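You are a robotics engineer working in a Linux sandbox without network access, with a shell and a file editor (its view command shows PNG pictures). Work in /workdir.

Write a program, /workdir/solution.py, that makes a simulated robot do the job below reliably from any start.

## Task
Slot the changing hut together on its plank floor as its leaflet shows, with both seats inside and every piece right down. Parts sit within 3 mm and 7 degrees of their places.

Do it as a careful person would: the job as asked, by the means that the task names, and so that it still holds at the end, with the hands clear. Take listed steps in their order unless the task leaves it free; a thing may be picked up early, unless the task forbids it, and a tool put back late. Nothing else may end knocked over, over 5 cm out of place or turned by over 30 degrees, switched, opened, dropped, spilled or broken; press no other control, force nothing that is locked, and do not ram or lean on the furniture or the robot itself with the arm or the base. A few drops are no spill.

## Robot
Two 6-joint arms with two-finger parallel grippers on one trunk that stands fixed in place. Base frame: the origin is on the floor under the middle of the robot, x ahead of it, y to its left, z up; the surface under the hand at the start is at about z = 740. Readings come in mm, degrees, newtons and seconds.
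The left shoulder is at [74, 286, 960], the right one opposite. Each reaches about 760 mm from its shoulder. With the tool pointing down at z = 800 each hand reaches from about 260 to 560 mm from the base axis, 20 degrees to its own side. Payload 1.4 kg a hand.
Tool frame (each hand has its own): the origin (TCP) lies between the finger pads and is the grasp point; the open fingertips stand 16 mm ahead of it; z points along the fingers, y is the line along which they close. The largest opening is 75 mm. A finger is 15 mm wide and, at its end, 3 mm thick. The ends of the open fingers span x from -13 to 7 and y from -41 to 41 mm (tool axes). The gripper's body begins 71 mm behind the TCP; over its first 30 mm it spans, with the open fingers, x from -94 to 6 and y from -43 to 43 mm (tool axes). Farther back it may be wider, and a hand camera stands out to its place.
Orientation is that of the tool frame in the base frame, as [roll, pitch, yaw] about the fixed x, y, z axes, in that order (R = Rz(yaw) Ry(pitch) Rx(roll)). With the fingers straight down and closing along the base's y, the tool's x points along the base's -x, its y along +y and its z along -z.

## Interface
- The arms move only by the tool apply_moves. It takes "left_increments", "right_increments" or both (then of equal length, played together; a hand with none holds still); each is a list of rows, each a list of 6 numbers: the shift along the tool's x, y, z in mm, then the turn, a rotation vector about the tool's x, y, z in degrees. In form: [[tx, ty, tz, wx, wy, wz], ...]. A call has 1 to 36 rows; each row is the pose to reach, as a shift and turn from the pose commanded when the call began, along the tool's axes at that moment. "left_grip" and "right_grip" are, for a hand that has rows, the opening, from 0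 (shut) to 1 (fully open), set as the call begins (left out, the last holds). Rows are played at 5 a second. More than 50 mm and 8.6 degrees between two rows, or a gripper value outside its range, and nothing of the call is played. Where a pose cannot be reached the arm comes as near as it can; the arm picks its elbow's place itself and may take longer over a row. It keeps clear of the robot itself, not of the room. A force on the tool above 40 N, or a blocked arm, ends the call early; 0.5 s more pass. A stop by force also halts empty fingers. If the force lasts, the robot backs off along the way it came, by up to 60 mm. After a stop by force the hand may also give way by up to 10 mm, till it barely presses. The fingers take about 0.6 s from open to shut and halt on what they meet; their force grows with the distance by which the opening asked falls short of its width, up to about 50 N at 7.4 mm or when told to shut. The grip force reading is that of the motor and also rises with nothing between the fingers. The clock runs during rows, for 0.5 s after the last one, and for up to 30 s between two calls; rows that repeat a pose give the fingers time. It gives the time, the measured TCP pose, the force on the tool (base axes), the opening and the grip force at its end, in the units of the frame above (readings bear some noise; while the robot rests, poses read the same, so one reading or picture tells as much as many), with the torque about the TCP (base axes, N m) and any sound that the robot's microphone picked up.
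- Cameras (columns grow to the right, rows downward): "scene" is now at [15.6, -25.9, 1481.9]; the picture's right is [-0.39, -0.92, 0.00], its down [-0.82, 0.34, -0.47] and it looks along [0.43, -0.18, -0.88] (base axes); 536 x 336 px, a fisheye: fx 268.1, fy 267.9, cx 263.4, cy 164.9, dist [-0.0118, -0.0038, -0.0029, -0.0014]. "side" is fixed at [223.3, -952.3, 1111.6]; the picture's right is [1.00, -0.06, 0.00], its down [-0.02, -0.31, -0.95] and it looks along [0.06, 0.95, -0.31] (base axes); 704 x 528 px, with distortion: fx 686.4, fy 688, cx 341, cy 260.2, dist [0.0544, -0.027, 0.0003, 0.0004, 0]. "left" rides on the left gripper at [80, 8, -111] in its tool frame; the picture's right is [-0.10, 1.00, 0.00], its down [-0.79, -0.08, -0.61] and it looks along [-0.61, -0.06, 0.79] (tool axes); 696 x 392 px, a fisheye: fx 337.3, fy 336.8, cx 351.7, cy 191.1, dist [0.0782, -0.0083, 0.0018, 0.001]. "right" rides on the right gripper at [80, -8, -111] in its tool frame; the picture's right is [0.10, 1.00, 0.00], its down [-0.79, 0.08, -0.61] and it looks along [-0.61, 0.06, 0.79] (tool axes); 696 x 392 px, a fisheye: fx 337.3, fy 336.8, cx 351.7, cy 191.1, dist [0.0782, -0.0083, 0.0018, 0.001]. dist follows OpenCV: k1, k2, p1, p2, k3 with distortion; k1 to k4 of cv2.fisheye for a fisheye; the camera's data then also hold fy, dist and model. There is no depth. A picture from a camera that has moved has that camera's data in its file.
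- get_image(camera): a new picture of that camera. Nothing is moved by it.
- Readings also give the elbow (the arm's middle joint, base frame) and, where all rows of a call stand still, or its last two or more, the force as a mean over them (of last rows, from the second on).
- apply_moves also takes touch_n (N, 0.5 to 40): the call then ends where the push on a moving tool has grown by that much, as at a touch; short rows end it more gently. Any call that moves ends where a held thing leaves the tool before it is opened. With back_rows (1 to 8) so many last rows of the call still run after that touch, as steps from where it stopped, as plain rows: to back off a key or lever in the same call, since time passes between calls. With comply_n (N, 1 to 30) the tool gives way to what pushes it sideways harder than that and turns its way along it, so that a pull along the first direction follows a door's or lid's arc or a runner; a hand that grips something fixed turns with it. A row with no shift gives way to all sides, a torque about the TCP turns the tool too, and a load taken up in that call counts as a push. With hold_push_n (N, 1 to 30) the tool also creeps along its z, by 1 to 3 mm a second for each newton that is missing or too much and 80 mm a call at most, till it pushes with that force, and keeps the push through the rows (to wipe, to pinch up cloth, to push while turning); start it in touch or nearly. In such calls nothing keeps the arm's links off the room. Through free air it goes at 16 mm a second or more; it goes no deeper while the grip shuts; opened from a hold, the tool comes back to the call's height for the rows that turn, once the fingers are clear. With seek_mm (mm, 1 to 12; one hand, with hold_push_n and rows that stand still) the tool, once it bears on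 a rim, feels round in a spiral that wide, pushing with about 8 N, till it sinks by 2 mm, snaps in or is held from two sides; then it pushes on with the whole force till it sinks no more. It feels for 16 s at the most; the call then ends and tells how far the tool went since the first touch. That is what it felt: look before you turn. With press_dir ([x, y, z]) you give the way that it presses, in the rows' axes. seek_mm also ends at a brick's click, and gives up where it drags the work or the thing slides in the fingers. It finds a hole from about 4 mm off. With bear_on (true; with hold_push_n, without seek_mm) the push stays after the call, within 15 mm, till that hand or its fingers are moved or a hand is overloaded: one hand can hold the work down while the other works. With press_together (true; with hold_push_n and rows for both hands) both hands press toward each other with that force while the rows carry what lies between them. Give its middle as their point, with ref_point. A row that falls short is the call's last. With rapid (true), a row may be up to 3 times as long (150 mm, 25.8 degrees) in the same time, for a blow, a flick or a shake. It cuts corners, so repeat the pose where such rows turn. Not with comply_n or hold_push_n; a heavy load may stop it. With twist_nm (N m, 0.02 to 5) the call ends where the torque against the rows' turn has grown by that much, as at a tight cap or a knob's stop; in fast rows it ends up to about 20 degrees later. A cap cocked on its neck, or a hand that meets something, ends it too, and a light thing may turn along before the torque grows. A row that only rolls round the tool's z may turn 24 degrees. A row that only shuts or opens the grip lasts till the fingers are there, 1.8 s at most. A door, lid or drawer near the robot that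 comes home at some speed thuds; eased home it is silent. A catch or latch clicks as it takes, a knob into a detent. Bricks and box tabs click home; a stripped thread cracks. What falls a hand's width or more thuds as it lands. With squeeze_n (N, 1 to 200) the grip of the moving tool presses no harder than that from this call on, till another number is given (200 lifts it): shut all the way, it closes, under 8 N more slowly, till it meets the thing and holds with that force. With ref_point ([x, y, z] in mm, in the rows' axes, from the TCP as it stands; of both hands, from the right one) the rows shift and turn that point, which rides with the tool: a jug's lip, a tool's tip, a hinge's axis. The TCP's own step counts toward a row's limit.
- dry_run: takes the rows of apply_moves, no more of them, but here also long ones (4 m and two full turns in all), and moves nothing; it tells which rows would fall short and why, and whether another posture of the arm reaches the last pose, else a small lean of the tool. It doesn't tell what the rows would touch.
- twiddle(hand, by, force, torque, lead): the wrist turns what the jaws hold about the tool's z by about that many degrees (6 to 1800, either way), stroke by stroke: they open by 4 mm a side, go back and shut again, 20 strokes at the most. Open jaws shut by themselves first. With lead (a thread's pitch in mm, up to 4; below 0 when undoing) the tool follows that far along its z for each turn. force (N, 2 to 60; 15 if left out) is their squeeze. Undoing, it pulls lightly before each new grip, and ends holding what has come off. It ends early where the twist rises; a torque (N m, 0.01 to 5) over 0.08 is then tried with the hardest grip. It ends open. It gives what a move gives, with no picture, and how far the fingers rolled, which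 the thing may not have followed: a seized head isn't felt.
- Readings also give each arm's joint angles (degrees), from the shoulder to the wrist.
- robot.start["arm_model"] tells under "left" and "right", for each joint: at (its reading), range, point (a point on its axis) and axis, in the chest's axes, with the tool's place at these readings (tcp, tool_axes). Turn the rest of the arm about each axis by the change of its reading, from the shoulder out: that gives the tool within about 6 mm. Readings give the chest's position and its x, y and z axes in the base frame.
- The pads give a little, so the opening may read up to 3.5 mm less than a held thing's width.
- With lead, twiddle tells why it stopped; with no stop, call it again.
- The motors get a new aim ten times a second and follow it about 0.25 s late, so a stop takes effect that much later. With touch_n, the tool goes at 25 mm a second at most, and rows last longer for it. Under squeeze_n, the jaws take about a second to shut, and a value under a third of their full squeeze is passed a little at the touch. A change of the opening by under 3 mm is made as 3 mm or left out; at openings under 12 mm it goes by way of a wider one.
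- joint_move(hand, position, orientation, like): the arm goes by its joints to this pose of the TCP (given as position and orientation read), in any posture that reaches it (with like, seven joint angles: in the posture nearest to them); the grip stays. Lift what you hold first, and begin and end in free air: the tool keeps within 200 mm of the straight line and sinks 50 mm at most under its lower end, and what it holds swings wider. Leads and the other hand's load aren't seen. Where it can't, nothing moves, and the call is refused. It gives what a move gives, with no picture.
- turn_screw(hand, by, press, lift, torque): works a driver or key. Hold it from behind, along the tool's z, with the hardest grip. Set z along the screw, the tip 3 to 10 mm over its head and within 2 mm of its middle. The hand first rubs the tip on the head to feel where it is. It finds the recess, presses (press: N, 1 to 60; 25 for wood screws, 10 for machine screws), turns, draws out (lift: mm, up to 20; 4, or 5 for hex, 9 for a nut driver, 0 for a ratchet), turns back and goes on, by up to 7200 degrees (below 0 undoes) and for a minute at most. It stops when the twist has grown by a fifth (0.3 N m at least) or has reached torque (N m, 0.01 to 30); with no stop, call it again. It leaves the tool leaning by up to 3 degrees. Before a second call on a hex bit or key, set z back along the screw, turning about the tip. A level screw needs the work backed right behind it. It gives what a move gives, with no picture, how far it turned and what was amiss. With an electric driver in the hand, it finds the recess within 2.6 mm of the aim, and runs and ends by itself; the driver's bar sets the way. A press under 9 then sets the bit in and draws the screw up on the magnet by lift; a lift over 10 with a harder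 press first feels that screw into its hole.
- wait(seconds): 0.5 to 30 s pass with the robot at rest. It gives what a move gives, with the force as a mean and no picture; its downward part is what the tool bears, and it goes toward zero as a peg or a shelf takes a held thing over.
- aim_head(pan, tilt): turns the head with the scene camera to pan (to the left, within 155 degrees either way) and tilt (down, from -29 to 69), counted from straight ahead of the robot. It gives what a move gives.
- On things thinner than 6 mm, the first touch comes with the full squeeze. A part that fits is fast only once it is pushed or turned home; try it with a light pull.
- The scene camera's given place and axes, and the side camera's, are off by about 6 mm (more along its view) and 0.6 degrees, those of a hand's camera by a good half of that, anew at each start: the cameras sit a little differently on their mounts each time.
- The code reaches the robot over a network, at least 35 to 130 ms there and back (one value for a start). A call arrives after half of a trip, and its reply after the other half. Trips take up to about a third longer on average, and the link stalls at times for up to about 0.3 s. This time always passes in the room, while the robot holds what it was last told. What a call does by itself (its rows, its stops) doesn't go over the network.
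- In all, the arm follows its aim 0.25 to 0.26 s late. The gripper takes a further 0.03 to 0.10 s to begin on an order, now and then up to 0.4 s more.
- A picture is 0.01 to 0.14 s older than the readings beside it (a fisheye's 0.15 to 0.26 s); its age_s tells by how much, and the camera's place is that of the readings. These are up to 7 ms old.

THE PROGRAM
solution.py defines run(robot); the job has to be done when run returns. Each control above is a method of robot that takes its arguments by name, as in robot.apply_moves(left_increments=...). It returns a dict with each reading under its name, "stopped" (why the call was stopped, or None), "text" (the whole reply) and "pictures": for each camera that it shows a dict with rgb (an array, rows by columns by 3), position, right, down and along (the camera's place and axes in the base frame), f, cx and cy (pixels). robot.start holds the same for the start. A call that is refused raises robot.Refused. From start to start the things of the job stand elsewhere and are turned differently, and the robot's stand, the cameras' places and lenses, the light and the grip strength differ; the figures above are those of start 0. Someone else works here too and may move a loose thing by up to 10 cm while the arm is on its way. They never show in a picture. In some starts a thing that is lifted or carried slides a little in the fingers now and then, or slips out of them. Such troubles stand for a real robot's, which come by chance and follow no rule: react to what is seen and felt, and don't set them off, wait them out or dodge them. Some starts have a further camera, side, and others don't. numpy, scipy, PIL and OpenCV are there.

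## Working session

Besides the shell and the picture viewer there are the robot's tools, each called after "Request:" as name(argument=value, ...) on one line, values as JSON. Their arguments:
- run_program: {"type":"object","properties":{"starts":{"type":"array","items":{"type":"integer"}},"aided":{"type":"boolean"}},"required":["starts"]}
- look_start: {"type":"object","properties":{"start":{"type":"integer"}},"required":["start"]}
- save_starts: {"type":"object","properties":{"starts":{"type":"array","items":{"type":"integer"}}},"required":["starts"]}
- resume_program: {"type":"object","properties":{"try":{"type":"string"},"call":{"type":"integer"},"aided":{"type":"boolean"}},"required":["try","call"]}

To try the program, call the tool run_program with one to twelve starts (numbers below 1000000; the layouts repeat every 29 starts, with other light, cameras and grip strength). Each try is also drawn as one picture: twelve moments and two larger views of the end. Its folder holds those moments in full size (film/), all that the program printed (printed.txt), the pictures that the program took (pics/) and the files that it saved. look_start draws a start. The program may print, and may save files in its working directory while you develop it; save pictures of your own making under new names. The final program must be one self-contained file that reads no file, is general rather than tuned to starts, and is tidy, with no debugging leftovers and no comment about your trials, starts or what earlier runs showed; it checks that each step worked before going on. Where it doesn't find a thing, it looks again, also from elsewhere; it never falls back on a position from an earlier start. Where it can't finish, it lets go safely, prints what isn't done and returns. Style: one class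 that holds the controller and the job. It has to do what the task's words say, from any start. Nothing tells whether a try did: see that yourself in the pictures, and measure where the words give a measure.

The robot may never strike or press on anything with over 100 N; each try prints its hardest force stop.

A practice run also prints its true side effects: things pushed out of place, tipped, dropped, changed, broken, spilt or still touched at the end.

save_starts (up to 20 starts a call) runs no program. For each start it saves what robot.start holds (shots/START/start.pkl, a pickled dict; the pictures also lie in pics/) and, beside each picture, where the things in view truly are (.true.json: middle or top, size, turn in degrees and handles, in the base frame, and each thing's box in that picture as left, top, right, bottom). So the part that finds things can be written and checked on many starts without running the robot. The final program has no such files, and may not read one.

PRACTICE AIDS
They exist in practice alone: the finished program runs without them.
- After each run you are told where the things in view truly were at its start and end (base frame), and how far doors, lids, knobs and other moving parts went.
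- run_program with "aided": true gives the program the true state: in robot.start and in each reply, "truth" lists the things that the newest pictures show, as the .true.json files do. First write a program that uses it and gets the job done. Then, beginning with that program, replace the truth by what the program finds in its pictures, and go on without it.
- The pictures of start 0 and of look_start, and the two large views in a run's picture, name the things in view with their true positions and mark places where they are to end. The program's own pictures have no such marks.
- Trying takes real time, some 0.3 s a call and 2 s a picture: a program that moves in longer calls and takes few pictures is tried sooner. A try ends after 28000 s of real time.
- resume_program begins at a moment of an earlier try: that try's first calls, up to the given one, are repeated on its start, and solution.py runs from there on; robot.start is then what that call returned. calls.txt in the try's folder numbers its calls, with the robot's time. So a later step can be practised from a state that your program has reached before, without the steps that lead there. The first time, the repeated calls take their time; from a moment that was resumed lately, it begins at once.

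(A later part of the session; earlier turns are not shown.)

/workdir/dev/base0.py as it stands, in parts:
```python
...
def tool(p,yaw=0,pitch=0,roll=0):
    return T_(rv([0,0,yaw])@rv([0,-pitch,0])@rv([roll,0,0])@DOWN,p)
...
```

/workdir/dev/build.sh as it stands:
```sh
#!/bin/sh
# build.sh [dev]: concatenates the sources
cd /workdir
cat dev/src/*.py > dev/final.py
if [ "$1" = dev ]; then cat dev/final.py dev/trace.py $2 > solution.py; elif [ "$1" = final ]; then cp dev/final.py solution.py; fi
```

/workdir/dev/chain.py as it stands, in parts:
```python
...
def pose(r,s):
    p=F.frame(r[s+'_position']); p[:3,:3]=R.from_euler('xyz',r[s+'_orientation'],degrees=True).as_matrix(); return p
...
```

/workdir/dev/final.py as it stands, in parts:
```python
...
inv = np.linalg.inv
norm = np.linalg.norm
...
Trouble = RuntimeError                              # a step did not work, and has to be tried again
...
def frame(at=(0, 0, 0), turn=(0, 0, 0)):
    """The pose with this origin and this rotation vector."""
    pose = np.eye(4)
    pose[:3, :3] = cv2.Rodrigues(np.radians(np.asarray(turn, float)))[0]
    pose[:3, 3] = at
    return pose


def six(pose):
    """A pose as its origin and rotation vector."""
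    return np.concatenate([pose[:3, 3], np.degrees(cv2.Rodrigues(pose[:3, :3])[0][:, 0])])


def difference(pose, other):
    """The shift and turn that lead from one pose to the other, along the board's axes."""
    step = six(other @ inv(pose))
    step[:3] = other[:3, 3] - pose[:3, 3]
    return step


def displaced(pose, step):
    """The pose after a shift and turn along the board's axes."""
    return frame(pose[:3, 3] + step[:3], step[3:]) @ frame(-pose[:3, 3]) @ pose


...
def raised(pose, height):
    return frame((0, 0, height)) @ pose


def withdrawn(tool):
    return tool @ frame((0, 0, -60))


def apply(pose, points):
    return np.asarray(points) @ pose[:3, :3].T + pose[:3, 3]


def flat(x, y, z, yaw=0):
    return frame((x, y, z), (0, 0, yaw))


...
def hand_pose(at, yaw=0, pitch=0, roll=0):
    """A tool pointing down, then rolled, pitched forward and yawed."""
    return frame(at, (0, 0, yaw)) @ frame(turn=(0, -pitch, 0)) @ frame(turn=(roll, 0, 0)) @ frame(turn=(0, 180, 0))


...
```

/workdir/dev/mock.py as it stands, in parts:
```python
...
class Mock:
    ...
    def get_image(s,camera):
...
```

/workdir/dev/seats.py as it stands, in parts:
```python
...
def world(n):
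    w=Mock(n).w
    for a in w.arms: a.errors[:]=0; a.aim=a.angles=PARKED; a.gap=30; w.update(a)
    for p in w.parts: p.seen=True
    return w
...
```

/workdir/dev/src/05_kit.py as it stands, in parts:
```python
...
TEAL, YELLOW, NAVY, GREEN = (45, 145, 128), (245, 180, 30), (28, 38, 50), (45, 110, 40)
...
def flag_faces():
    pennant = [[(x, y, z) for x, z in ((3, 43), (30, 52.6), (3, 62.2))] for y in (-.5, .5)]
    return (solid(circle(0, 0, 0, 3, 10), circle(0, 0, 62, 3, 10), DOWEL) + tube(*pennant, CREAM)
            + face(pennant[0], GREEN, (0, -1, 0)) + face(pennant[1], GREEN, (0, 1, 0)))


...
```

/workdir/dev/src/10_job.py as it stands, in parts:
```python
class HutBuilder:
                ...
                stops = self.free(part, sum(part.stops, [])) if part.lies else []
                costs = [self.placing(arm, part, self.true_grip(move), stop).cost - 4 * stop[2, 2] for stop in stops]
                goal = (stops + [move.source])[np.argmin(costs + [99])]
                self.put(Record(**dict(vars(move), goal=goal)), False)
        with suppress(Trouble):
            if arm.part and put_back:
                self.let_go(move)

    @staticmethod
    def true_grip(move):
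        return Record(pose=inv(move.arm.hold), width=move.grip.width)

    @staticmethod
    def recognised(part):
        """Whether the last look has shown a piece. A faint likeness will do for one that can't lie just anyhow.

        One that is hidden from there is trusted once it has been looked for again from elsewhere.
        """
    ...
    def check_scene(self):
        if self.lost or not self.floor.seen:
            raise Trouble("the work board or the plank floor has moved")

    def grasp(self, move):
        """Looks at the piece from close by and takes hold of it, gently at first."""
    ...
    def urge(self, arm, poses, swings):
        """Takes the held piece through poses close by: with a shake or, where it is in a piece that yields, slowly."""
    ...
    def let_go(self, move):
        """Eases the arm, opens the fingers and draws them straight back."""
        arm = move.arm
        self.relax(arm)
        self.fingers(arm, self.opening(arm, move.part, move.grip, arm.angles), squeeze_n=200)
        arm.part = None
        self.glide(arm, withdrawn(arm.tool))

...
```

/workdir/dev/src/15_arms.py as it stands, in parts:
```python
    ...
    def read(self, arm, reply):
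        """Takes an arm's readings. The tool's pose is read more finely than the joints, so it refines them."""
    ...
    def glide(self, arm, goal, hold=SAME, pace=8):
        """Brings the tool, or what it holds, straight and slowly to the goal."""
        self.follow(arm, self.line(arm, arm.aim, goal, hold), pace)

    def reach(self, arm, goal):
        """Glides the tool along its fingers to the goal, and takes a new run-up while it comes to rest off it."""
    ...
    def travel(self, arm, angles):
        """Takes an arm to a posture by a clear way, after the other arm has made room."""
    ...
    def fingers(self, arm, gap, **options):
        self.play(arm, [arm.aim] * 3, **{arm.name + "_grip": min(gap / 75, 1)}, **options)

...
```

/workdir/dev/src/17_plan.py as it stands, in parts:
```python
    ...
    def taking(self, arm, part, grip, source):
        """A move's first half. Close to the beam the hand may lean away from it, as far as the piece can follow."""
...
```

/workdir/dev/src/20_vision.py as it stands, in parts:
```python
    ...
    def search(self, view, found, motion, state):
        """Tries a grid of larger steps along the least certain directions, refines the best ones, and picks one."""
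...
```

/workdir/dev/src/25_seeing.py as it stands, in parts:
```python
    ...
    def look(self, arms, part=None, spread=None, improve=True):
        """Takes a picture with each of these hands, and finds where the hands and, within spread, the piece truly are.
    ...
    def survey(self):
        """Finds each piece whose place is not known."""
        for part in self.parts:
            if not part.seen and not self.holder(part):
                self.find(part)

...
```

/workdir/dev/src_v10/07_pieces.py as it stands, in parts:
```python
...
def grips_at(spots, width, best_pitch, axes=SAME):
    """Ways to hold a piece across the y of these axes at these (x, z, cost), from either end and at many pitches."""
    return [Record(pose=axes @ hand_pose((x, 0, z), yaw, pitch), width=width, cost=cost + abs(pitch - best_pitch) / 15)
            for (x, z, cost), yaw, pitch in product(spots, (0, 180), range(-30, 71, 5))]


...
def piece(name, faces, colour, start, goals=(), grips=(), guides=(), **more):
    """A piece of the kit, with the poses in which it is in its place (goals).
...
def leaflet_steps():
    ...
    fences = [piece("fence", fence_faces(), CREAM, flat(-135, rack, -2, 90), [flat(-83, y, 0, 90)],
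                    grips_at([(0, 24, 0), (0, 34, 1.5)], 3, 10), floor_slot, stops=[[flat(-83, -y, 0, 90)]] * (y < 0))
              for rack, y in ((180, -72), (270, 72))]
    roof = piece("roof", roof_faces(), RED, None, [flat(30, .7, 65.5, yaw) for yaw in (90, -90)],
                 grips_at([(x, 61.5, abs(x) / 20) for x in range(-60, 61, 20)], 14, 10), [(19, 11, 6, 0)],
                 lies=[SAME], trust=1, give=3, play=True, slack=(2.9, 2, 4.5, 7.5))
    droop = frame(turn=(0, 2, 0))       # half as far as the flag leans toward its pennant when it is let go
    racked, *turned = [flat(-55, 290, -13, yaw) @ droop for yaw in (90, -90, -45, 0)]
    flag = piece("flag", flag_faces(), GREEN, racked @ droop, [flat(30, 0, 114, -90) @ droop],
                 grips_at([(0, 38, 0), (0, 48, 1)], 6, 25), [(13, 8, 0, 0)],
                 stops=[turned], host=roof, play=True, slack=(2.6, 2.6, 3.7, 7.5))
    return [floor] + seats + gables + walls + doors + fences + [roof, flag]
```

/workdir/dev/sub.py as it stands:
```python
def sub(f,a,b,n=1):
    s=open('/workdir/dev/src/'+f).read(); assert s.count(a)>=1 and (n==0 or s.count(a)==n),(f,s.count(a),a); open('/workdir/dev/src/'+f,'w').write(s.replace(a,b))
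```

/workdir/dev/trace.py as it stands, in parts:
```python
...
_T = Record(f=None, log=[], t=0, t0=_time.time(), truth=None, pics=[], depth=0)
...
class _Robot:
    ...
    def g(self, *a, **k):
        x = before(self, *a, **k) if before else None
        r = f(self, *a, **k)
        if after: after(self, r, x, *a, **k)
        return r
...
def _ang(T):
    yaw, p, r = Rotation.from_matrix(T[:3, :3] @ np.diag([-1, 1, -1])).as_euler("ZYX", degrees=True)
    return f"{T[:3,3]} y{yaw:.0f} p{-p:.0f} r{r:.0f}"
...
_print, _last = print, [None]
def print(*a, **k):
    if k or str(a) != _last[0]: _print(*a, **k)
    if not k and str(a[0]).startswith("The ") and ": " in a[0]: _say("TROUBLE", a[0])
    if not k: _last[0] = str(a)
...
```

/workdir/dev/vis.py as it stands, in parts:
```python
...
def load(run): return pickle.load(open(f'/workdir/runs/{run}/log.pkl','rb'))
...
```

View /tmp/v.png

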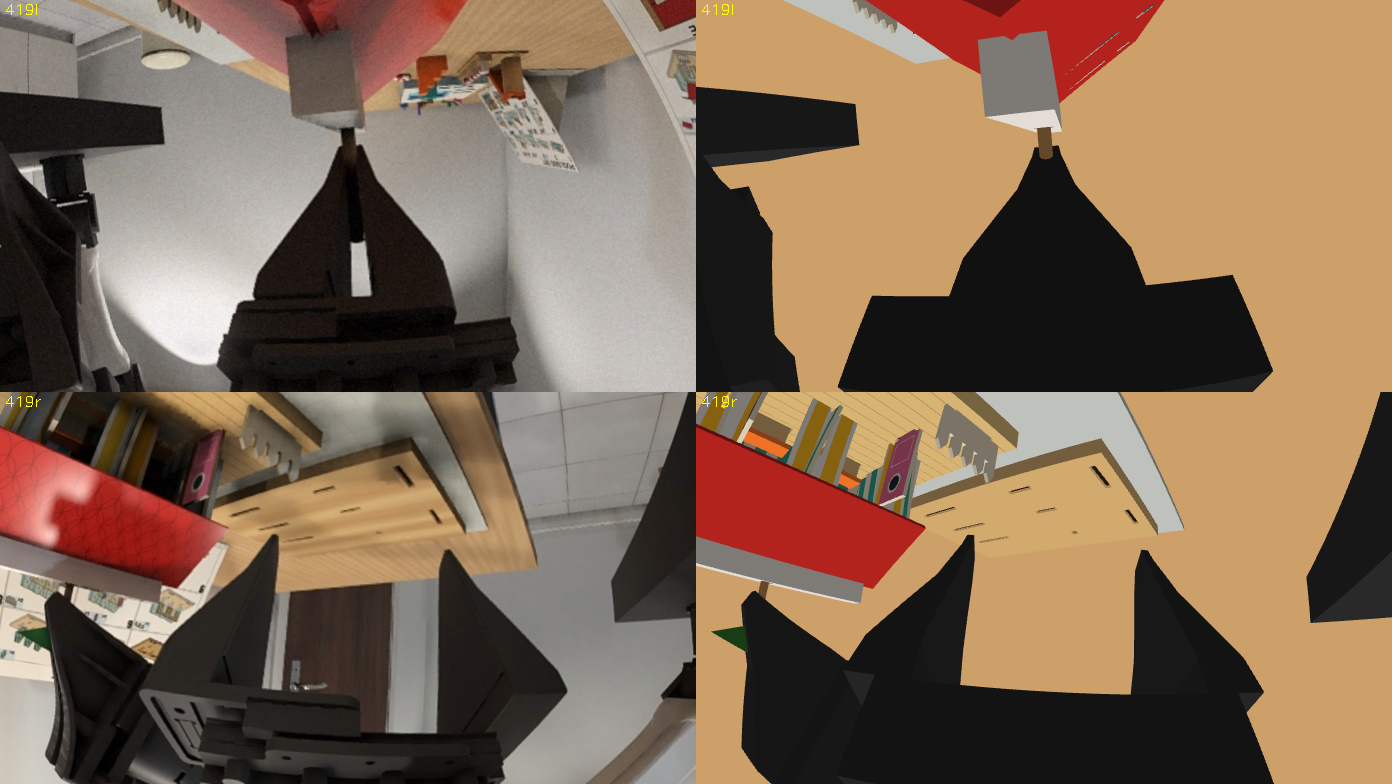

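```bash
cd /workdir; cat > /tmp/yaw.py <<'EOF'
import re,glob,sys
import numpy as np
truth={'032_start126':2,'032_start124':5,'032_start142':-4,'032_start120':0,'032_start121':3,'032_start129':-5,'032_start131':3,'032_start138':-1,'032_start139':-4,'031_start117':1}
for d in sorted(sum([glob.glob(f'runs/{a}_*') for a in sys.argv[1:]],[])):
    L=open(d+'/trace.txt').read().split('\n')
    i0=[i for i,l in enumerate(L) if 'PLAN' in l and 'flag' in l and 'final=True' in l]
    if not i0: continue
    print(d[5:],'truth',truth.get(d[5:]))
    for a,b in zip(i0,i0[1:]+[len(L)]):
        s='   '+re.sub(r'.*flag (\w+) final=\w+ cost \S+ w6 from \[.*\] (.*) to \[.*\] (.*) \(.*',r'\1 \2 > \3',L[a]); held=None; out=[]
        pre=None
        for l in L[a:b]:
            m=re.search(r'togoal \[([^\]]*)\]',l)
            if not m: continue
            v=np.array(m.group(1).split(),float)
            if 'inhand' in l: held=v
            elif 'moved' in l and abs(v[2])<8 and held is not None: out.append(f"{v[3:].round(1).tolist()} {re.search(r'[|] ([0-9./]+)',l).group(1)}")
            elif 'moved' in l and held is None and pre is None: pre=v
        print(s,'| pre',None if pre is None else round(pre[5],1),'held',None if held is None else held[[0,1,3,4,5]].round(1).tolist(),'after',' ; '.join(out))
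EOF
python3 /tmp/yaw.py 032 031
```

```text
031_start117 truth 1
   right y85 p51 r2 > y90 p47 r-0 | pre -3.3 held [2.0, -0.6, 0.2, 0.0, 0.2] after [0.5, 2.6, -3.0] 0.97/107 ; [1.0, 2.8, -4.2] 0.98/55
   right y87 p55 r-1 > y90 p52 r0 | pre -3.7 held [0.9, -0.2, -0.3, 0.5, 0.2] after [0.6, 2.3, 1.2] 0.90/105 ; [0.8, 2.6, 0.4] 0.93/41
032_start120 truth 0
   right y83 p30 r1 > y90 p27 r-0 | pre -6.5 held [-1.4, -0.2, 0.1, 0.4, 0.0] after [-0.1, 2.3, -4.0] 0.77/95 ; [0.1, 3.1, 6.8] 1.00/40
   right y97 p30 r-1 > y90 p27 r-0 | pre 6.8 held [-1.2, -0.6, -0.3, -0.4, -1.5] after [-0.7, 3.3, -0.1] 0.85/99 ; [-0.8, 3.1, -0.4] 0.98/45
032_start121 truth 3
   right y86 p30 r-0 > y90 p27 r-0 | pre -4.9 held [0.8, 0.2, -0.1, -0.0, 0.2] after [0.3, 0.2, 2.5] 0.90/106 ; [0.2, -0.0, 1.4] 0.98/44
032_start124 truth 5
   left y90 p21 r0 > y-90 p23 r-0 | pre 179.5 held [-0.3, -0.4, -0.0, 0.1, -0.0] after [0.8, 0.0, -1.3] 0.90/89 ; [1.3, 0.4, -5.0] 0.98/59
   left y-95 p23 r1 > y-90 p23 r-0 | pre -5.0 held [-1.2, 0.7, -0.1, 0.2, 1.0] after [2.0, 3.4, 4.2] 0.99/86 ; [2.4, 3.0, 3.4] 1.00/59
032_start126 truth 2
   right y87 p34 r-1 > y90 p32 r0 | pre -3.8 held [-1.1, 0.0, 0.0, 0.4, -0.2] after [1.3, 2.1, -3.8] 0.84/113 ; [1.8, 3.1, 1.6] 0.94/48
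032_start129 truth -5
   left y-44 p59 r-1 > y-90 p63 r0 | pre 45.2 held [-1.1, -0.3, 0.2, -0.0, -0.2] after [1.0, 3.2, -0.1] 0.99/108 ; [0.6, 3.5, -4.1] 1.00/59
032_start131 truth 3
   left y90 p21 r0 > y-90 p23 r0 | pre -179.7 held [0.4, 0.2, 0.3, -0.4, 0.1] after [1.1, 3.0, -2.7] 0.98/81 ; [1.2, 3.1, -5.0] 0.98/43
   right y85 p30 r-1 > y90 p27 r0 | pre -5.0 held [0.1, 0.5, 0.1, 0.1, 0.7] after [1.1, 1.3, 2.3] 0.86/84 ; [0.6, 2.8, 1.4] 1.00/49
032_start138 truth -1
   right y84 p46 r1 > y90 p42 r-0 | pre -4.8 held [1.5, -0.6, -0.3, -0.1, -0.2] after [-1.3, 2.4, 5.7] 1.00/108 ; [-0.8, 3.0, 5.0] 1.00/53
   right y94 p50 r1 > y90 p47 r-0 | pre 5.5 held [1.9, 0.1, 0.2, 0.0, -1.1] after [0.3, 2.9, -0.6] 0.97/89 ; [0.8, 2.8, -2.7] 1.00/51
032_start139 truth -4
   left y90 p21 r0 > y-90 p23 r0 | pre 179.4 held [-0.1, 0.5, 0.0, -0.4, -0.1] after [0.7, 1.3, 3.6] 0.99/91 ; [0.9, 1.8, 4.7] 0.92/52
   left y-86 p21 r1 > y-90 p23 r0 | pre 4.5 held [-0.4, 0.1, -0.1, -0.1, -0.9] after [0.8, 3.1, -4.3] 1.00/82 ; [1.4, 3.4, -4.2] 0.73/60
032_start142 truth -4
   left y90 p26 r0 > y-90 p28 r0 | pre -179.7 held [0.1, -0.6, -0.3, 0.4, 0.2] after [-0.3, 3.3, -0.9] 0.98/82 ; [-0.1, 3.4, -3.9] 1.00/49
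032_start146 truth None
   left y-88 p57 r2 > y-90 p58 r0 | pre 3.8 held [1.1, -2.7, -0.7, -2.9, 0.4] after 
   left y-87 p65 r1 > y-90 p63 r-0 | pre 4.5 held None after 
```

```bash
cd /workdir; python3 - <<'EOF'
import json,glob
f=glob.glob('shots/0/pics/*.true.json')
for x in f:
    d=json.load(open(x))
    for t in (d['things'] if 'things' in d else list(d.values())[0]):
        if 'flag' in t['name'] or 'roof' in t['name']: print(x,t)
EOF
grep -n "PLAN.*flag" runs/032_start1{31,39,20}/trace.txt | cut -c1-160; grep -h truth dev/e*.py | head -5
```

```text
shots/0/pics/000_side.true.json {'name': 'cabin roof', 'centre': [322.0, -375.0, 776.0], 'size': [176.0, 126.0, 61.0], 'yaw': -90.0, 'tilt': 0, 'foot_top_z': [746.0, 807.0], 'box': [336, 345, 497, 495]}
shots/0/pics/000_side.true.json {'name': 'pennant flag', 'centre': [305.0, 175.0, 779.0], 'size': [33.0, 6.0, 62.0], 'yaw': 90.0, 'tilt': 4, 'foot_top_z': [747.0, 811.0], 'box': [347, 225, 350, 234]}
shots/0/pics/000_scene.true.json {'name': 'cabin roof', 'centre': [322.0, -375.0, 776.0], 'size': [176.0, 126.0, 61.0], 'yaw': -90.0, 'tilt': 0, 'foot_top_z': [746.0, 807.0], 'box': [294, 133, 359, 183]}
shots/0/pics/000_scene.true.json {'name': 'pennant flag', 'centre': [305.0, 175.0, 779.0], 'size': [33.0, 6.0, 62.0], 'yaw': 90.0, 'tilt': 4, 'foot_top_z': [747.0, 811.0]}
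shots/0/pics/000_right.true.json {'name': 'cabin roof', 'centre': [322.0, -375.0, 776.0], 'size': [176.0, 126.0, 61.0], 'yaw': -90.0, 'tilt': 0, 'foot_top_z': [746.0, 807.0], 'box': [141, -48, 314, 89]}
shots/0/pics/000_right.true.json {'name': 'pennant flag', 'centre': [305.0, 175.0, 779.0], 'size': [33.0, 6.0, 62.0], 'yaw': 90.0, 'tilt': 4, 'foot_top_z': [747.0, 811.0], 'box': [628, 80, 662, 104]}
shots/0/pics/000_left.true.json {'name': 'cabin roof', 'centre': [322.0, -375.0, 776.0], 'size': [176.0, 126.0, 61.0], 'yaw': -90.0, 'tilt': 0, 'foot_top_z': [746.0, 807.0], 'box': [-3, 107, 121, 211]}
shots/0/pics/000_left.true.json {'name': 'pennant flag', 'centre': [305.0, 175.0, 779.0], 'size': [33.0, 6.0, 62.0], 'yaw': 90.0, 'tilt': 4, 'foot_top_z': [747.0, 811.0], 'box': [457, 69, 509, 97]}
runs/032_start131/trace.txt:348:[ 1146|2362] PLAN c437 flag left final=True cost 0.0 w6 from [-55.0 292.7  24.9] y90 p21 r0 to [ 30.1  -0.5 151.0] y-90 p23 r0 (
runs/032_start131/trace.txt:380:[ 1240|2503] PLAN c480 flag right final=True cost 0.0 w6 from [ 29.4  -3.2 151.0] y85 p30 r-1 to [ 29.9  -1.9 151.1] y90 p27 r0 
runs/032_start139/trace.txt:300:[ 1006|2220] PLAN c376 flag left final=True cost 0.0 w6 from [-55.0 292.7  24.9] y90 p21 r0 to [ 30.2  -1.1 151.1] y-90 p23 r0 (
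runs/032_start139/trace.txt:338:[ 1117|2453] PLAN c434 flag left final=True cost 1.0 w6 from [ 30.1  -2.6 160.7] y-86 p21 r1 to [ 30.3  -1.8 160.9] y-90 p23 r0 
runs/032_start120/trace.txt:316:[ 1052|2313] PLAN c394 flag left final=False cost 0.3 w6 from [-55.0 292.7  24.9] y90 p16 r0 to [-55.0 288.7  25.0] y-90 p18 r0 
runs/032_start120/trace.txt:332:[ 1115|2397] PLAN c413 flag right final=True cost 0.0 w6 from [-55.4 286.3  24.8] y83 p30 r1 to [ 30.3  -0.8 151.3] y90 p27 r-0 
runs/032_start120/trace.txt:365:[ 1212|2547] PLAN c456 flag right final=True cost 1.0 w6 from [ 30.1  -3.2 161.4] y97 p30 r-1 to [ 30.2  -1.2 161.3] y90 p27 r-0
```

```bash
cd /workdir; cat > dev/e15.py <<'EOF'
def dev_run(b):
    flag = b.steps[-1]; L, R = b.arms
    def tr(arm):
        _T.truth = None
        b.robot.get_image(camera=arm.name)
        t = [x for x in _T.truth or [] if 'flag' in x['name']]
        return f"{t[0]['yaw'] + 90:3.0f}/{t[0]['tilt']:.0f}" if t else " ? "
    flag.seen = False; b.survey()
    ways = [("A", 0, 1, 0), ("B", 3.5, 1, 0), ("C", 0, 1, 1), ("D", 3.5, 1, 1), ("E", 6, 1, 0)]
    for arm, yaw, pitch in ((R, 90, 27), (L, -90, 23)):
      for rep in range(4):
        for name, lean, relax, soft in ways:
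            goal = flag.goals[0]
            grip = min(flag.grips, key=lambda g: norm(difference(goal @ g.pose, hand_pose(apply(goal, (0, 0, 38)), yaw, pitch))))
            move = b.taking(arm, flag, grip, flag.pose); move.goal = goal; _T.move = move
            if move.cost == np.inf: print("no way", arm.name); return
            try: b.grasp(move)
            except Trouble as t: print(t); flag.seen = False; b.survey(); continue
            aim = want = raised(goal, .5) @ frame(turn=(0, lean, 0))
            for k in range(3):
                b.urge(arm, [aim], 2)
                miss = difference(flag.pose, want)
                if abs(miss[5]) < 1.5: break
                aim = displaced(aim, .6 * miss * (0, 0, 0, 0, 0, 1))
            s = f"{arm.name[0]} {name} held {six(inv(goal) @ flag.pose)} true {tr(arm)}"
            if relax: b.relax(arm)
            s += f" relaxed {tr(arm)}"
            if soft:
                b.fingers(arm, 0, squeeze_n=2); b.fingers(arm, 8.5, squeeze_n=2); s += f" ajar{arm.gap:.0f} {tr(arm)}"
            b.fingers(arm, 42, squeeze_n=200); arm.part = None
            s += f" open {tr(arm)}"
            b.glide(arm, withdrawn(arm.tool))
            s += f" back {tr(arm)}"
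            flag.pose = goal @ frame(turn=(0, 2, 0)); flag.seen = False
            b.look([arm], b.steps[-2], (1, 1, 1, .5, .5, .5)); b.steps[-2].seen = True
            b.look([arm], flag, (.4, .4, .4, 2, 2, 4))
            s += f" est {six(inv(goal) @ flag.pose)[3:]} {flag.score:.2f}/{flag.count}"
            flag.seen = True
            _print(s, flush=True)
EOF
python3 dev/resume.py 032_start131 480 dev/e15.py; sed -n 478,481p runs/032_start131/calls.txt
```

```text
478 1234.5 s apply_moves
479 1239.8 s apply_moves
480 1239.8 s get_image
481 1243.3 s apply_moves
```

Request:
resume_program(try="032_start131", call=480, aided=true)

```text
start 131: the program ran to its end; ended at 2273 s after 743 calls; force stops 0; side effects: none; picture: runs/033_start131/film.png
truly, at the start (base frame, mm): cabin seat middle [216.0, -116.0, 760.0], turned 113.0 degrees; cabin seat middle [190.0, -243.0, 760.0], turned 16.0 degrees; striped gable middle [420.0, 190.0, 809.0], turned 0.0 degrees; striped gable middle [420.0, 240.0, 809.0], turned 0.0 degrees; striped gable middle [420.0, 290.0, 809.0], turned 0.0 degrees; plain cabin wall middle [475.0, -225.0, 787.0], turned -90.0 degrees; doorway wall middle [428.0, -225.0, 787.0], turned -90.0 degrees; pink cabin door middle [305.0, 190.0, 783.0], turned 0.0 degrees; purple cabin door middle [305.0, 240.0, 783.0], turned 0.0 degrees; picket fence middle [225.0, 200.0, 772.0], turned -90.0 degrees; picket fence middle [225.0, 290.0, 772.0], turned -90.0 degrees; cabin roof middle [322.0, -225.0, 776.0], turned -90.0 degrees; pennant flag middle [305.0, 325.0, 779.0], turned 90.0 degrees; plank floor middle [360.0, 20.0, 754.0], turned -90.0 degrees; hut work board middle [340.0, 20.0, 750.0], turned -90.0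 degrees; changing hut leaflet middle [630.0, -30.0, 873.0], turned -85.0 degrees
truly, at the end (base frame, mm): cabin seat middle [410.0, 56.0, 765.0], turned 90.0 degrees; cabin seat middle [411.0, -14.0, 765.0], turned -90.0 degrees; striped gable middle [390.0, -48.0, 811.0], turned 0.0 degrees; striped gable middle [390.0, 21.0, 811.0], turned 0.0 degrees; striped gable middle [390.0, 91.0, 811.0], turned 0.0 degrees; plain cabin wall middle [430.0, 21.0, 800.0], turned -90.0 degrees; doorway wall middle [351.0, 22.0, 800.0], turned -90.0 degrees; pink cabin door middle [330.0, 74.0, 785.0], turned -1.0 degrees; purple cabin door middle [330.0, -32.0, 785.0], turned 0.0 degrees; picket fence middle [278.0, -51.0, 774.0], turned -90.0 degrees; picket fence middle [278.0, 93.0, 774.0], turned -90.0 degrees; cabin roof middle [390.0, 23.0, 858.0], turned -90.0 degrees; pennant flag middle [393.0, 8.0, 905.0], turned -85.0 degrees; plank floor middle [361.0, 21.0, 754.0], turned -90.0 degrees; hut work board middle [340.0, 20.0, 750.0], turned -90.0 degrees; changing hut leaflet middle [630.0, -30.0, 873.0], turned -85.0 degrees
.7 -0.2] true   9/3 relaxed   9/3 open   9/5 back   9/5 est [-1.7  0.8 -6.8] 0.75/52
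l A held [-0.5 -0.8 -0.4 -0.3  0.1  0.1] true   4/1 relaxed   4/1 open   4/5 back   4/5 est [0.5 0.7 4.4] 1.00/45
l B held [-0.4 -0.2  0.4 -0.0  3.3  0.0] true   2/7 relaxed   2/6 open   2/5 back   2/5 est [0.2 1.4 1.9] 1.00/45
l C held [ 0.8  0.5 -0.2  0.3 -0.1  0.0] true  -2/4 relaxed  -2/3 ajar9  -2/5 open  -2/5 back  -2/5 est [ 1.3  1.6 -2.3] 1.00/38
l D held [-1.2 -0.6 -0.7  0.0  3.5 -0.0] true  -4/5 relaxed  -4/5 ajar9  -4/5 open  -4/5 back  -4/5 est [ 1.9  0.4 -3.7] 0.90/41
l E held [-1.1 -1.0  0.5  0.1  6.1 -0.1] true   2/6 relaxed   2/6 open   2/5 back   2/5 est [0.6 2.1 2.5] 1.00/40
l A held [ 0.6  0.6 -0.2  0.1 -0.1 -0.0] true  -1/4 relaxed  -1/4 open  -1/5 back  -1/5 est [ 0.4  2.1 -1.3] 1.00/37
l B held [-1.2 -0.2  0.2 -0.1  3.4  0.1] true  -1/5 relaxed  -1/6 open  -1/5 back  -1/5 est [ 0.8  1.5 -2.0] 1.00/41
l C held [-0.2  0.2 -0.3 -0.0 -0.1 -0.1] true   1/3 relaxed   1/3 ajar9   2/5 open   2/5 back   2/5 est [0.2 2.8 1.8] 1.00/42
l D held [-1.3 -0.4 -0.0 -0.2  3.6  0.1] true   0/6 relaxed   0/6 ajar9  -2/5 open  -2/5 back  -2/5 est [ 0.1  1.2 -1.7] 1.00/44
l E held [-1.4 -0.6  0.1  0.0  6.1 -0.0] true   0/6 relaxed   0/5 open   0/5 back   0/5 est [-1.0  1.8 -0.3] 1.00/39
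l A held [-0.0 -0.4 -0.4 -0.3 -0.2  0.0] true   3/3 relaxed   3/3 open   4/5 back   4/5 est [0.7 2.1 4.0] 1.00/40
l B held [-0.9 -0.2  0.3 -0.0  3.5 -0.1] true   3/7 relaxed   3/7 open   4/5 back   4/5 est [0.6 1.3 4.1] 1.00/43
l C held [-0.6 -0.3  0.1 -0.1  0.0 -0.2] true  -2/3 relaxed  -2/3 ajar9  -2/5 open  -2/5 back  -2/5 est [-0.4  0.6 -0.5] 0.97/38
l D held [-0.0 -0.7  1.1 -0.1  3.2  0.1] true  -2/8 relaxed  -2/7 ajar9  -3/5 open  -3/5 back  -3/5 est [-0.2  1.1 -0.0] 0.90/42
l E held [ 2.0 -0.4  2.6  0.1  5.1  0.2] true  -4/9 relaxed  -4/9 open  -4/5 back  -4/5 est [ 1.7  1.9 -3.6] 0.92/36
l A held [ 0.2  0.5  0.0  0.2 -0.1 -0.0] true  -4/3 relaxed  -4/3 open  -4/5 back  -4/5 est [ 0.9  1.6 -3.0] 0.95/37
l B held [-1.0 -0.8 -0.0 -0.1  3.6 -0.1] true  -1/7 relaxed  -1/7 open  -2/5 back  -2/5 est [-0.1  1.6 -1.9] 0.98/42
l C held [ 0.9  0.0  0.3 -0.1 -0.1 -0.0] true   3/4 relaxed   3/4 ajar9   4/5 open   4/5 back   4/5 est [0.2 1.8 4.6] 1.00/41
l D held [-1.4 -0.2  0.4  0.1  3.7  0.0] true   2/7 relaxed   3/7 ajar9   5/5 open   5/5 back   5/5 est [-0.7  1.3  5.0] 1.00/37
l E held [ 0.8  1.0  2.8  0.4  5.3 -0.0] true   0/8 relaxed   0/8 open   5/5 back   5/5 est [-3.0  1.2  4.8] 1.00/43
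```

```bash
cd /workdir; sed -E 's/  +/ /g' runs/033_start131/printed.txt | head -24 | cut -c1-170
```

```text
r A held [ 1.1 -0.1 -0.6 -0.2 -0.1 -0.2] true -4/1 relaxed -4/1 open -4/2 back -4/2 est [-0.1 1.8 -4.9] 0.98/54
r B held [-0.0 -0.6 0.7 0.0 3.3 -0.1] true 4/4 relaxed 4/4 open 4/5 back 4/5 est [ 0.5 1.7 -6.0] 0.80/59
r C held [-0.3 -0.1 -1.1 -0.3 0.1 -0.2] true 9/3 relaxed 9/3 ajar9 9/5 open 9/5 back 9/5 est [-0.1 2.8 -5.0] 0.72/53
r D held [-0.6 0.4 -0.5 0.1 3.5 -0.2] true 8/3 relaxed 8/3 ajar9 8/5 open 8/5 back 8/5 est [-2.0 -0.2 -7.1] 0.71/55
r E held [ 0.2 -0.7 2.9 0.1 5.8 -0.3] true 14/9 relaxed 14/9 open 5/5 back 5/5 est [-2.1 2.9 6.1] 0.98/54
r A held [ 0.0 -0.9 0.3 -0.2 0.1 0.0] true -2/2 relaxed -2/2 open -2/5 back -2/5 est [ 0.9 1.3 -1.7] 0.87/52
r B held [-0.7 0.0 -0.4 0.0 3.5 0.0] true -7/5 relaxed -7/5 open -5/3 back -5/3 est [ 0.1 0.5 -6.3] 0.90/61
r C held [ 1.2 -0.7 -0.7 -0.1 -0.1 -0.1] true 3/3 relaxed 4/3 ajar9 4/5 open 4/5 back 4/5 est [-1.0 1.4 -6.0] 0.73/52
r D held [-0.9 0.5 -0.4 -0.0 3.5 0.1] true 9/4 relaxed 9/4 ajar9 9/5 open 9/5 back 9/5 est [-0.5 0.1 -4.8] 0.73/48
r E held [ 0.8 -0.3 3.9 0.1 5.8 -0.4] true 13/10 relaxed 13/10 open 13/5 back 13/5 est [-0.8 0.4 -6.7] 0.71/52
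r A held [ 1.5 -0.6 -0.0 -0.2 -0.2 -0.2] true 12/2 relaxed 12/2 open 12/5 back 12/5 est [-2.2 1.3 -7.3] 0.70/54
r B held [-1.3 0.4 -0.0 0.1 3.4 0.2] true 14/5 relaxed 14/5 open 13/5 back 13/5 est [-0.6 -0.2 -4.8] 0.60/48
r C held [ 0.5 -0.2 -0.5 -0.3 -0.0 -0.2] true 10/2 relaxed 11/2 ajar9 11/5 open 11/5 back 11/5 est [-0.3 2.3 -4.3] 0.76/50
r D held [-0.8 0.3 0.1 0.2 3.6 -0.1] true 7/5 relaxed 7/5 ajar9 7/5 open 7/5 back 7/5 est [-0.1 1.4 -5.6] 0.78/59
r E held [ 0.7 -0.2 1.1 -0.1 5.7 -0.3] true 13/8 relaxed 13/8 open 14/5 back 14/5 est [-0.3 1.2 -7.1] 0.69/52
r A held [ 1.6 -0.3 -0.6 -0.3 -0.2 -0.3] true 3/1 relaxed 3/1 open 3/2 back 3/2 est [-0.4 0.2 -6.3] 0.76/50
r B held [-0.8 0.6 0.2 0.0 3.5 -0.1] true 9/5 relaxed 9/5 open 9/5 back 9/5 est [-1.7 0.1 -6.8] 0.69/52
r C held [ 1.8 -0.0 -1.0 -0.3 -0.3 -0.2] true 9/1 relaxed 9/1 ajar9 9/2 open 9/2 back 9/2 est [ 0.0 0.6 -4.2] 0.78/49
r D held [-0.9 0.6 0.0 0.1 3.5 -0.1] true 12/5 relaxed 12/5 ajar9 9/5 open 9/5 back 9/5 est [ 0.7 1.3 -5.7] 0.76/59
r E held [ 0.4 0.5 0.1 0.2 5.7 -0.2] true 9/3 relaxed 9/3 open 9/5 back 9/5 est [-1.7 0.8 -6.8] 0.75/52
l A held [-0.5 -0.8 -0.4 -0.3 0.1 0.1] true 4/1 relaxed 4/1 open 4/5 back 4/5 est [0.5 0.7 4.4] 1.00/45
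l B held [-0.4 -0.2 0.4 -0.0 3.3 0.0] true 2/7 relaxed 2/6 open 2/5 back 2/5 est [0.2 1.4 1.9] 1.00/45
l C held [ 0.8 0.5 -0.2 0.3 -0.1 0.0] true -2/4 relaxed -2/3 ajar9 -2/5 open -2/5 back -2/5 est [ 1.3 1.6 -2.3] 1.00/38
l D held [-1.2 -0.6 -0.7 0.0 3.5 -0.0] true -4/5 relaxed -4/5 ajar9 -4/5 open -4/5 back -4/5 est [ 1.9 0.4 -3.7] 0.90/41
```

```bash
cd /workdir; cat > /tmp/e.py <<'EOF'
import sys
sys.path.insert(0,'dev')
from sub import sub
sub('07_pieces.py','''    flag = piece("flag", flag_faces(), GREEN, racked @ droop, [flat(30, 0, 114, -90) @ droop],
                 grips_at([(0, 38, 0), (0, 48, 1)], 6, 25), [(13, 8, 0, 0)],
                 stops=[turned], host=roof, play=True, slack=(2.6, 2.6, 3.7, 7.5))
''','''    pinches = [Record(pose=droop @ hand_pose(tips, yaw, pitch) @ frame((0, 0, -16)), width=1, cost=abs(pitch - best) / 15)
               for tips, yaw, best, pitches in (((18, 0, 46), 180, 35, range(25, 71, 5)), ((22, 0, 48), 0, 10, range(0, 31, 5)))
               for pitch in pitches]
    flag = piece("flag", flag_faces(), GREEN, racked @ droop, [flat(30, 0, 114, -90) @ droop],
                 grips_at([(0, 38, 0), (0, 48, 1)], 6, 25), [(13, 8, 0, 0)],
                 stops=[turned], host=roof, play=True, slack=(2.6, 2.6, 3.7, 7.5), pinches=pinches)
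''')
sub('10_job.py','''    @staticmethod
    def squared(''','''    def straighten(self, flag):
        """Pinches the flag's pennant where it ought to be, which turns it into the plane of the pads."""
        moves = [self.taking(arm, flag, grip, flag.goals[0]) for arm, grip in product(self.arms, flag.pinches)]
        move = min(moves, key=lambda move: move.cost + move.grip.cost)
        if move.cost == np.inf:
            raise Trouble("no hand can reach its pennant")
        self.fingers(move.arm, 40)
        self.travel(move.arm, move.postures[2])
        self.look([move.arm])
        self.check_scene()
        flag.pose, flag.seen = flag.goals[0].copy(), False
        try:
            self.reach(move.arm, flag.pose @ move.approach)
            self.fingers(move.arm, 0, squeeze_n=7)
        finally:
            self.let_go(move)

    @staticmethod
    def squared(''')
EOF
python3 /tmp/e.py; dev/build.sh dev
cat > /tmp/tw.py <<'EOF'
import re
exec(open('/workdir/dev/seats.py').read().split("def chain")[0])
for n in map(int,args or (0,4,7,6,8,2,25,10,20,12,14,1,3)):
    w=world(n); out=f"{n} {inv(w.base)[:2,3].round().astype(int)}"
    for p in w.steps: p.pose=p.goals[0]; p.loose=False
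    p=w.steps[-1]
    for arm in w.arms:
        ms=[w.taking(arm,p,g,p.goals[0]) for g in p.pinches]; m=min(ms,key=lambda m:m.cost+m.grip.cost)
        out+=f" | {arm.name} "+(f"{m.cost+m.grip.cost:.1f} {_ang(p.pose@m.approach).split(']')[1]} e{m.postures[0][2]:.0f} n{sum(m.cost<np.inf for m in ms)}" if m.cost<np.inf else '-')
    print(out,flush=True)
EOF
python3 /tmp/tw.py
```

```text
0 [ 360 -130] | left 14.4  y-90 p26 r0 e33 n3 | right 0.3  y-90 p6 r0 e92 n17
4 [360 -80] | left 4.6  y-90 p26 r0 e46 n5 | right 0.3  y90 p39 r0 e102 n17
7 [360 -30] | left 2.0  y-90 p26 r0 e65 n4 | right 0.3  y90 p39 r0 e99 n16
6 [360  20] | left 1.4  y-90 p21 r-0 e71 n7 | right 0.3  y90 p39 r0 e93 n14
8 [360  70] | left 0.7  y-90 p11 r0 e71 n7 | right 0.3  y90 p39 r0 e85 n12
2 [410 -80] | left 14.6  y-90 p26 r0 e33 n3 | right 0.3  y90 p39 r0 e87 n17
25 [410 -30] | left 6.0  y-90 p26 r0 e42 n5 | right 0.3  y90 p39 r0 e84 n16
10 [ 460 -130] | left - | right 0.4  y90 p39 r0 e71 n17
20 [460 -80] | left 24.9  y-90 p26 r0 e33 n1 | right 0.5  y90 p39 r0 e69 n17
12 [460 -30] | left 17.5  y-90 p26 r0 e33 n3 | right 0.8  y90 p39 r0 e65 n14
14 [460  70] | left 5.3  y-90 p26 r0 e46 n2 | right 1.5  y90 p54 r-0 e69 n10
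1 [485 -81] | left - | right 0.9  y90 p39 r0 e62 n16
3 [485 -31] | left 24.3  y-90 p26 r0 e33 n2 | right 1.2  y90 p49 r-0 e69 n13
```

```bash
cd /workdir; cat > /tmp/e.py <<'EOF'
import sys
sys.path.insert(0,'dev')
from sub import sub
sub('07_pieces.py','''    pinches = [Record(pose=droop @ hand_pose(tips, yaw, pitch) @ frame((0, 0, -16)), width=1, cost=abs(pitch - best) / 15)
               for tips, yaw, best, pitches in (((18, 0, 46), 180, 35, range(25, 71, 5)), ((22, 0, 48), 0, 10, range(0, 31, 5)))
               for pitch in pitches]
''','''    pinches = [Record(pose=droop @ hand_pose((18, 0, 46), 180, pitch) @ frame((0, 0, -16)), width=1,
                      cost=abs(pitch - 35) / 15) for pitch in range(25, 71, 5)]
''')
EOF
python3 /tmp/e.py; cat > dev/e16.py <<'EOF'
def dev_run(b):
    flag = b.steps[-1]; L, R = b.arms; roof = b.steps[-2]
    def tr(arm):
        _T.truth = None
        b.robot.get_image(camera=arm.name)
        t = [x for x in _T.truth or [] if 'flag' in x['name']]; r = [x for x in _T.truth or [] if 'roof' in x['name']]
        return (f"{t[0]['yaw'] + 90:3.0f}/{t[0]['tilt']:.0f} {t[0]['centre']}" if t else " ? ") + (f" R{r[0]['centre'][:2]}" if r else "")
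    flag.seen = False; b.survey()
    pinches = flag.pinches
    for k, (turn, i) in enumerate(zip((8, -8, 12, -12, 6, -6, 15, -15, 9, -9), (2, 2, 2, 2, 0, 5, 5, 7, 2, 2))):
        goal = flag.goals[0]
        grip = min(flag.grips, key=lambda g: norm(difference(goal @ g.pose, hand_pose(apply(goal, (0, 0, 38)), 90, 27))))
        move = b.taking(R, flag, grip, flag.pose); move.goal = goal; _T.move = move
        try:
            b.grasp(move); b.urge(R, [displaced(goal, (0, 0, .5, 0, 0, turn))], 2); b.let_go(move)
        except Trouble as t: _print(t)
        s = f"{i} before {tr(R)}"
        flag.pinches = [pinches[i]]
        fingers = b.fingers; note = []
        def spy(arm, gap, **o):
            fingers(arm, gap, **o)
            if gap == 0: note.append(f" gap {arm.gap} off {apply(inv(goal @ pinches[i].pose), arm.tool[:3, 3])} {tr(arm)}")
        b.fingers = spy
        try: b.straighten(flag)
        except Trouble as t: _print(t)
        del b.fingers
        s += "".join(note) + f" after {tr(R)}"
        b.survey()
        _print(s, "est", six(inv(goal) @ flag.pose)[3:], f"{flag.score:.2f}", flush=True)
EOF
python3 dev/resume.py 032_start131 480 dev/e16.py
```

```text
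(no output)
```

Request:
resume_program(try="032_start131", call=480, aided=true)

```text
start 131: the program ran to its end; ended at 1793 s after 272 calls; force stops 0; side effects: none; picture: runs/034_start131/film.png
truly, at the start (base frame, mm): cabin seat middle [216.0, -116.0, 760.0], turned 113.0 degrees; cabin seat middle [190.0, -243.0, 760.0], turned 16.0 degrees; striped gable middle [420.0, 190.0, 809.0], turned 0.0 degrees; striped gable middle [420.0, 240.0, 809.0], turned 0.0 degrees; striped gable middle [420.0, 290.0, 809.0], turned 0.0 degrees; plain cabin wall middle [475.0, -225.0, 787.0], turned -90.0 degrees; doorway wall middle [428.0, -225.0, 787.0], turned -90.0 degrees; pink cabin door middle [305.0, 190.0, 783.0], turned 0.0 degrees; purple cabin door middle [305.0, 240.0, 783.0], turned 0.0 degrees; picket fence middle [225.0, 200.0, 772.0], turned -90.0 degrees; picket fence middle [225.0, 290.0, 772.0], turned -90.0 degrees; cabin roof middle [322.0, -225.0, 776.0], turned -90.0 degrees; pennant flag middle [305.0, 325.0, 779.0], turned 90.0 degrees; plank floor middle [360.0, 20.0, 754.0], turned -90.0 degrees; hut work board middle [340.0, 20.0, 750.0], turned -90.0 degrees; changing hut leaflet middle [630.0, -30.0, 873.0], turned -85.0 degrees
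truly, at the end (base frame, mm): striped gable middle [391.0, -51.0, 811.0], turned 0.0 degrees; striped gable middle [391.0, 19.0, 811.0], turned 0.0 degrees; striped gable middle [391.0, 89.0, 811.0], turned 0.0 degrees; plain cabin wall middle [431.0, 20.0, 800.0], turned -90.0 degrees; doorway wall middle [351.0, 20.0, 800.0], turned -90.0 degrees; pink cabin door middle [330.0, 73.0, 785.0], turned -1.0 degrees; purple cabin door middle [330.0, -33.0, 785.0], turned 0.0 degrees; picket fence middle [278.0, -51.0, 774.0], turned -90.0 degrees; picket fence middle [278.0, 93.0, 774.0], turned -90.0 degrees; cabin roof middle [391.0, 17.0, 858.0], turned -90.0 degrees; pennant flag middle [391.0, 1.0, 905.0], turned -90.0 degrees; plank floor middle [361.0, 21.0, 754.0], turned -90.0 degrees; hut work board middle [340.0, 20.0, 750.0], turned -90.0 degrees; changing hut leaflet middle [630.0, -30.0, 873.0], turned -85.0 degrees
2 before   4/1 [392.0, 3.0, 906.0] R[391.0, 18.0] gap 0.6 off [0.9 0.1 0.6]   0/2 [392.0, 4.0, 906.0] R[391.0, 18.0] after   0/5 [391.0, 2.0, 905.0] R[391.0, 18.0] est [ 1.3  2.5 -0.8] 0.90
2 before  -4/2 [390.0, 3.0, 906.0] R[391.0, 17.0] gap 0.3 off [ 0.6 -0.3 -0.4]  -1/3 [392.0, 3.0, 906.0] R[392.0, 18.0] after   0/5 [390.0, 3.0, 905.0] R[391.0, 18.0] est [ 2.1  2.2 -1.4] 0.94
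2 before   7/5 [393.0, 3.0, 905.0] R[391.0, 19.0] gap 0.3 off [ 0.9 -0.1 -0.2]   0/1 [392.0, 5.0, 906.0] R[391.0, 19.0] after   0/5 [390.0, 4.0, 905.0] R[391.0, 19.0] est [ 1.2  2.8 -1.4] 0.98
2 before -15/4 [386.0, 3.0, 905.0] R[391.0, 18.0] gap 0.6 off [1.1 0.1 0.1]   0/5 [392.0, 3.0, 905.0] R[391.0, 18.0] after  -1/5 [391.0, 3.0, 905.0] R[391.0, 18.0] est [ 0.6  2.8 -2.2] 0.96
0 before   9/3 [393.0, 2.0, 905.0] R[391.0, 17.0] gap 0.6 off [ 1.0 -0.4 -0.2]   0/3 [392.0, 2.0, 905.0] R[391.0, 17.0] after   0/5 [391.0, 1.0, 905.0] R[391.0, 17.0] est [ 1.4  2.5 -0.7] 0.90
5 before  -2/5 [390.0, 1.0, 905.0] R[391.0, 17.0] gap 0.6 off [-0.3 -0.1 -0.3]   0/5 [392.0, 1.0, 905.0] R[391.0, 17.0] after   0/5 [391.0, 1.0, 905.0] R[391.0, 17.0] est [ 1.1  2.6 -1.4] 0.96
5 before  18/5 [396.0, 2.0, 905.0] R[391.0, 17.0] gap 0.6 off [-1.2 -0.7 -0.5]   0/1 [393.0, 6.0, 908.0] R[392.0, 19.0] after   0/5 [390.0, 4.0, 905.0] R[391.0, 19.0] est [ 2.0  2.6 -1.5] 1.00
7 before -19/5 [386.0, 3.0, 905.0] R[391.0, 18.0] gap 0.3 off [0.7 1.3 0.3]   0/5 [391.0, 2.0, 905.0] R[391.0, 18.0] after   0/5 [391.0, 2.0, 905.0] R[391.0, 18.0] est [ 0.1  2.7 -1.2] 0.90
2 before  12/2 [394.0, 3.0, 906.0] R[391.0, 17.0] gap 0.3 off [ 1.1  0.4 -0.2]   0/3 [392.0, 2.0, 905.0] R[391.0, 17.0] after   0/5 [391.0, 1.0, 905.0] R[391.0, 17.0] est [ 1.3  2.6 -1.2] 0.92
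2 before  -5/3 [390.0, 2.0, 905.0] R[391.0, 17.0] gap 0.6 off [ 0.6  0.7 -0.6]   0/3 [391.0, 2.0, 905.0] R[391.0, 17.0] after   0/5 [391.0, 1.0, 905.0] R[391.0, 17.0] est [ 0.4  2.9 -1.6] 0.94
```

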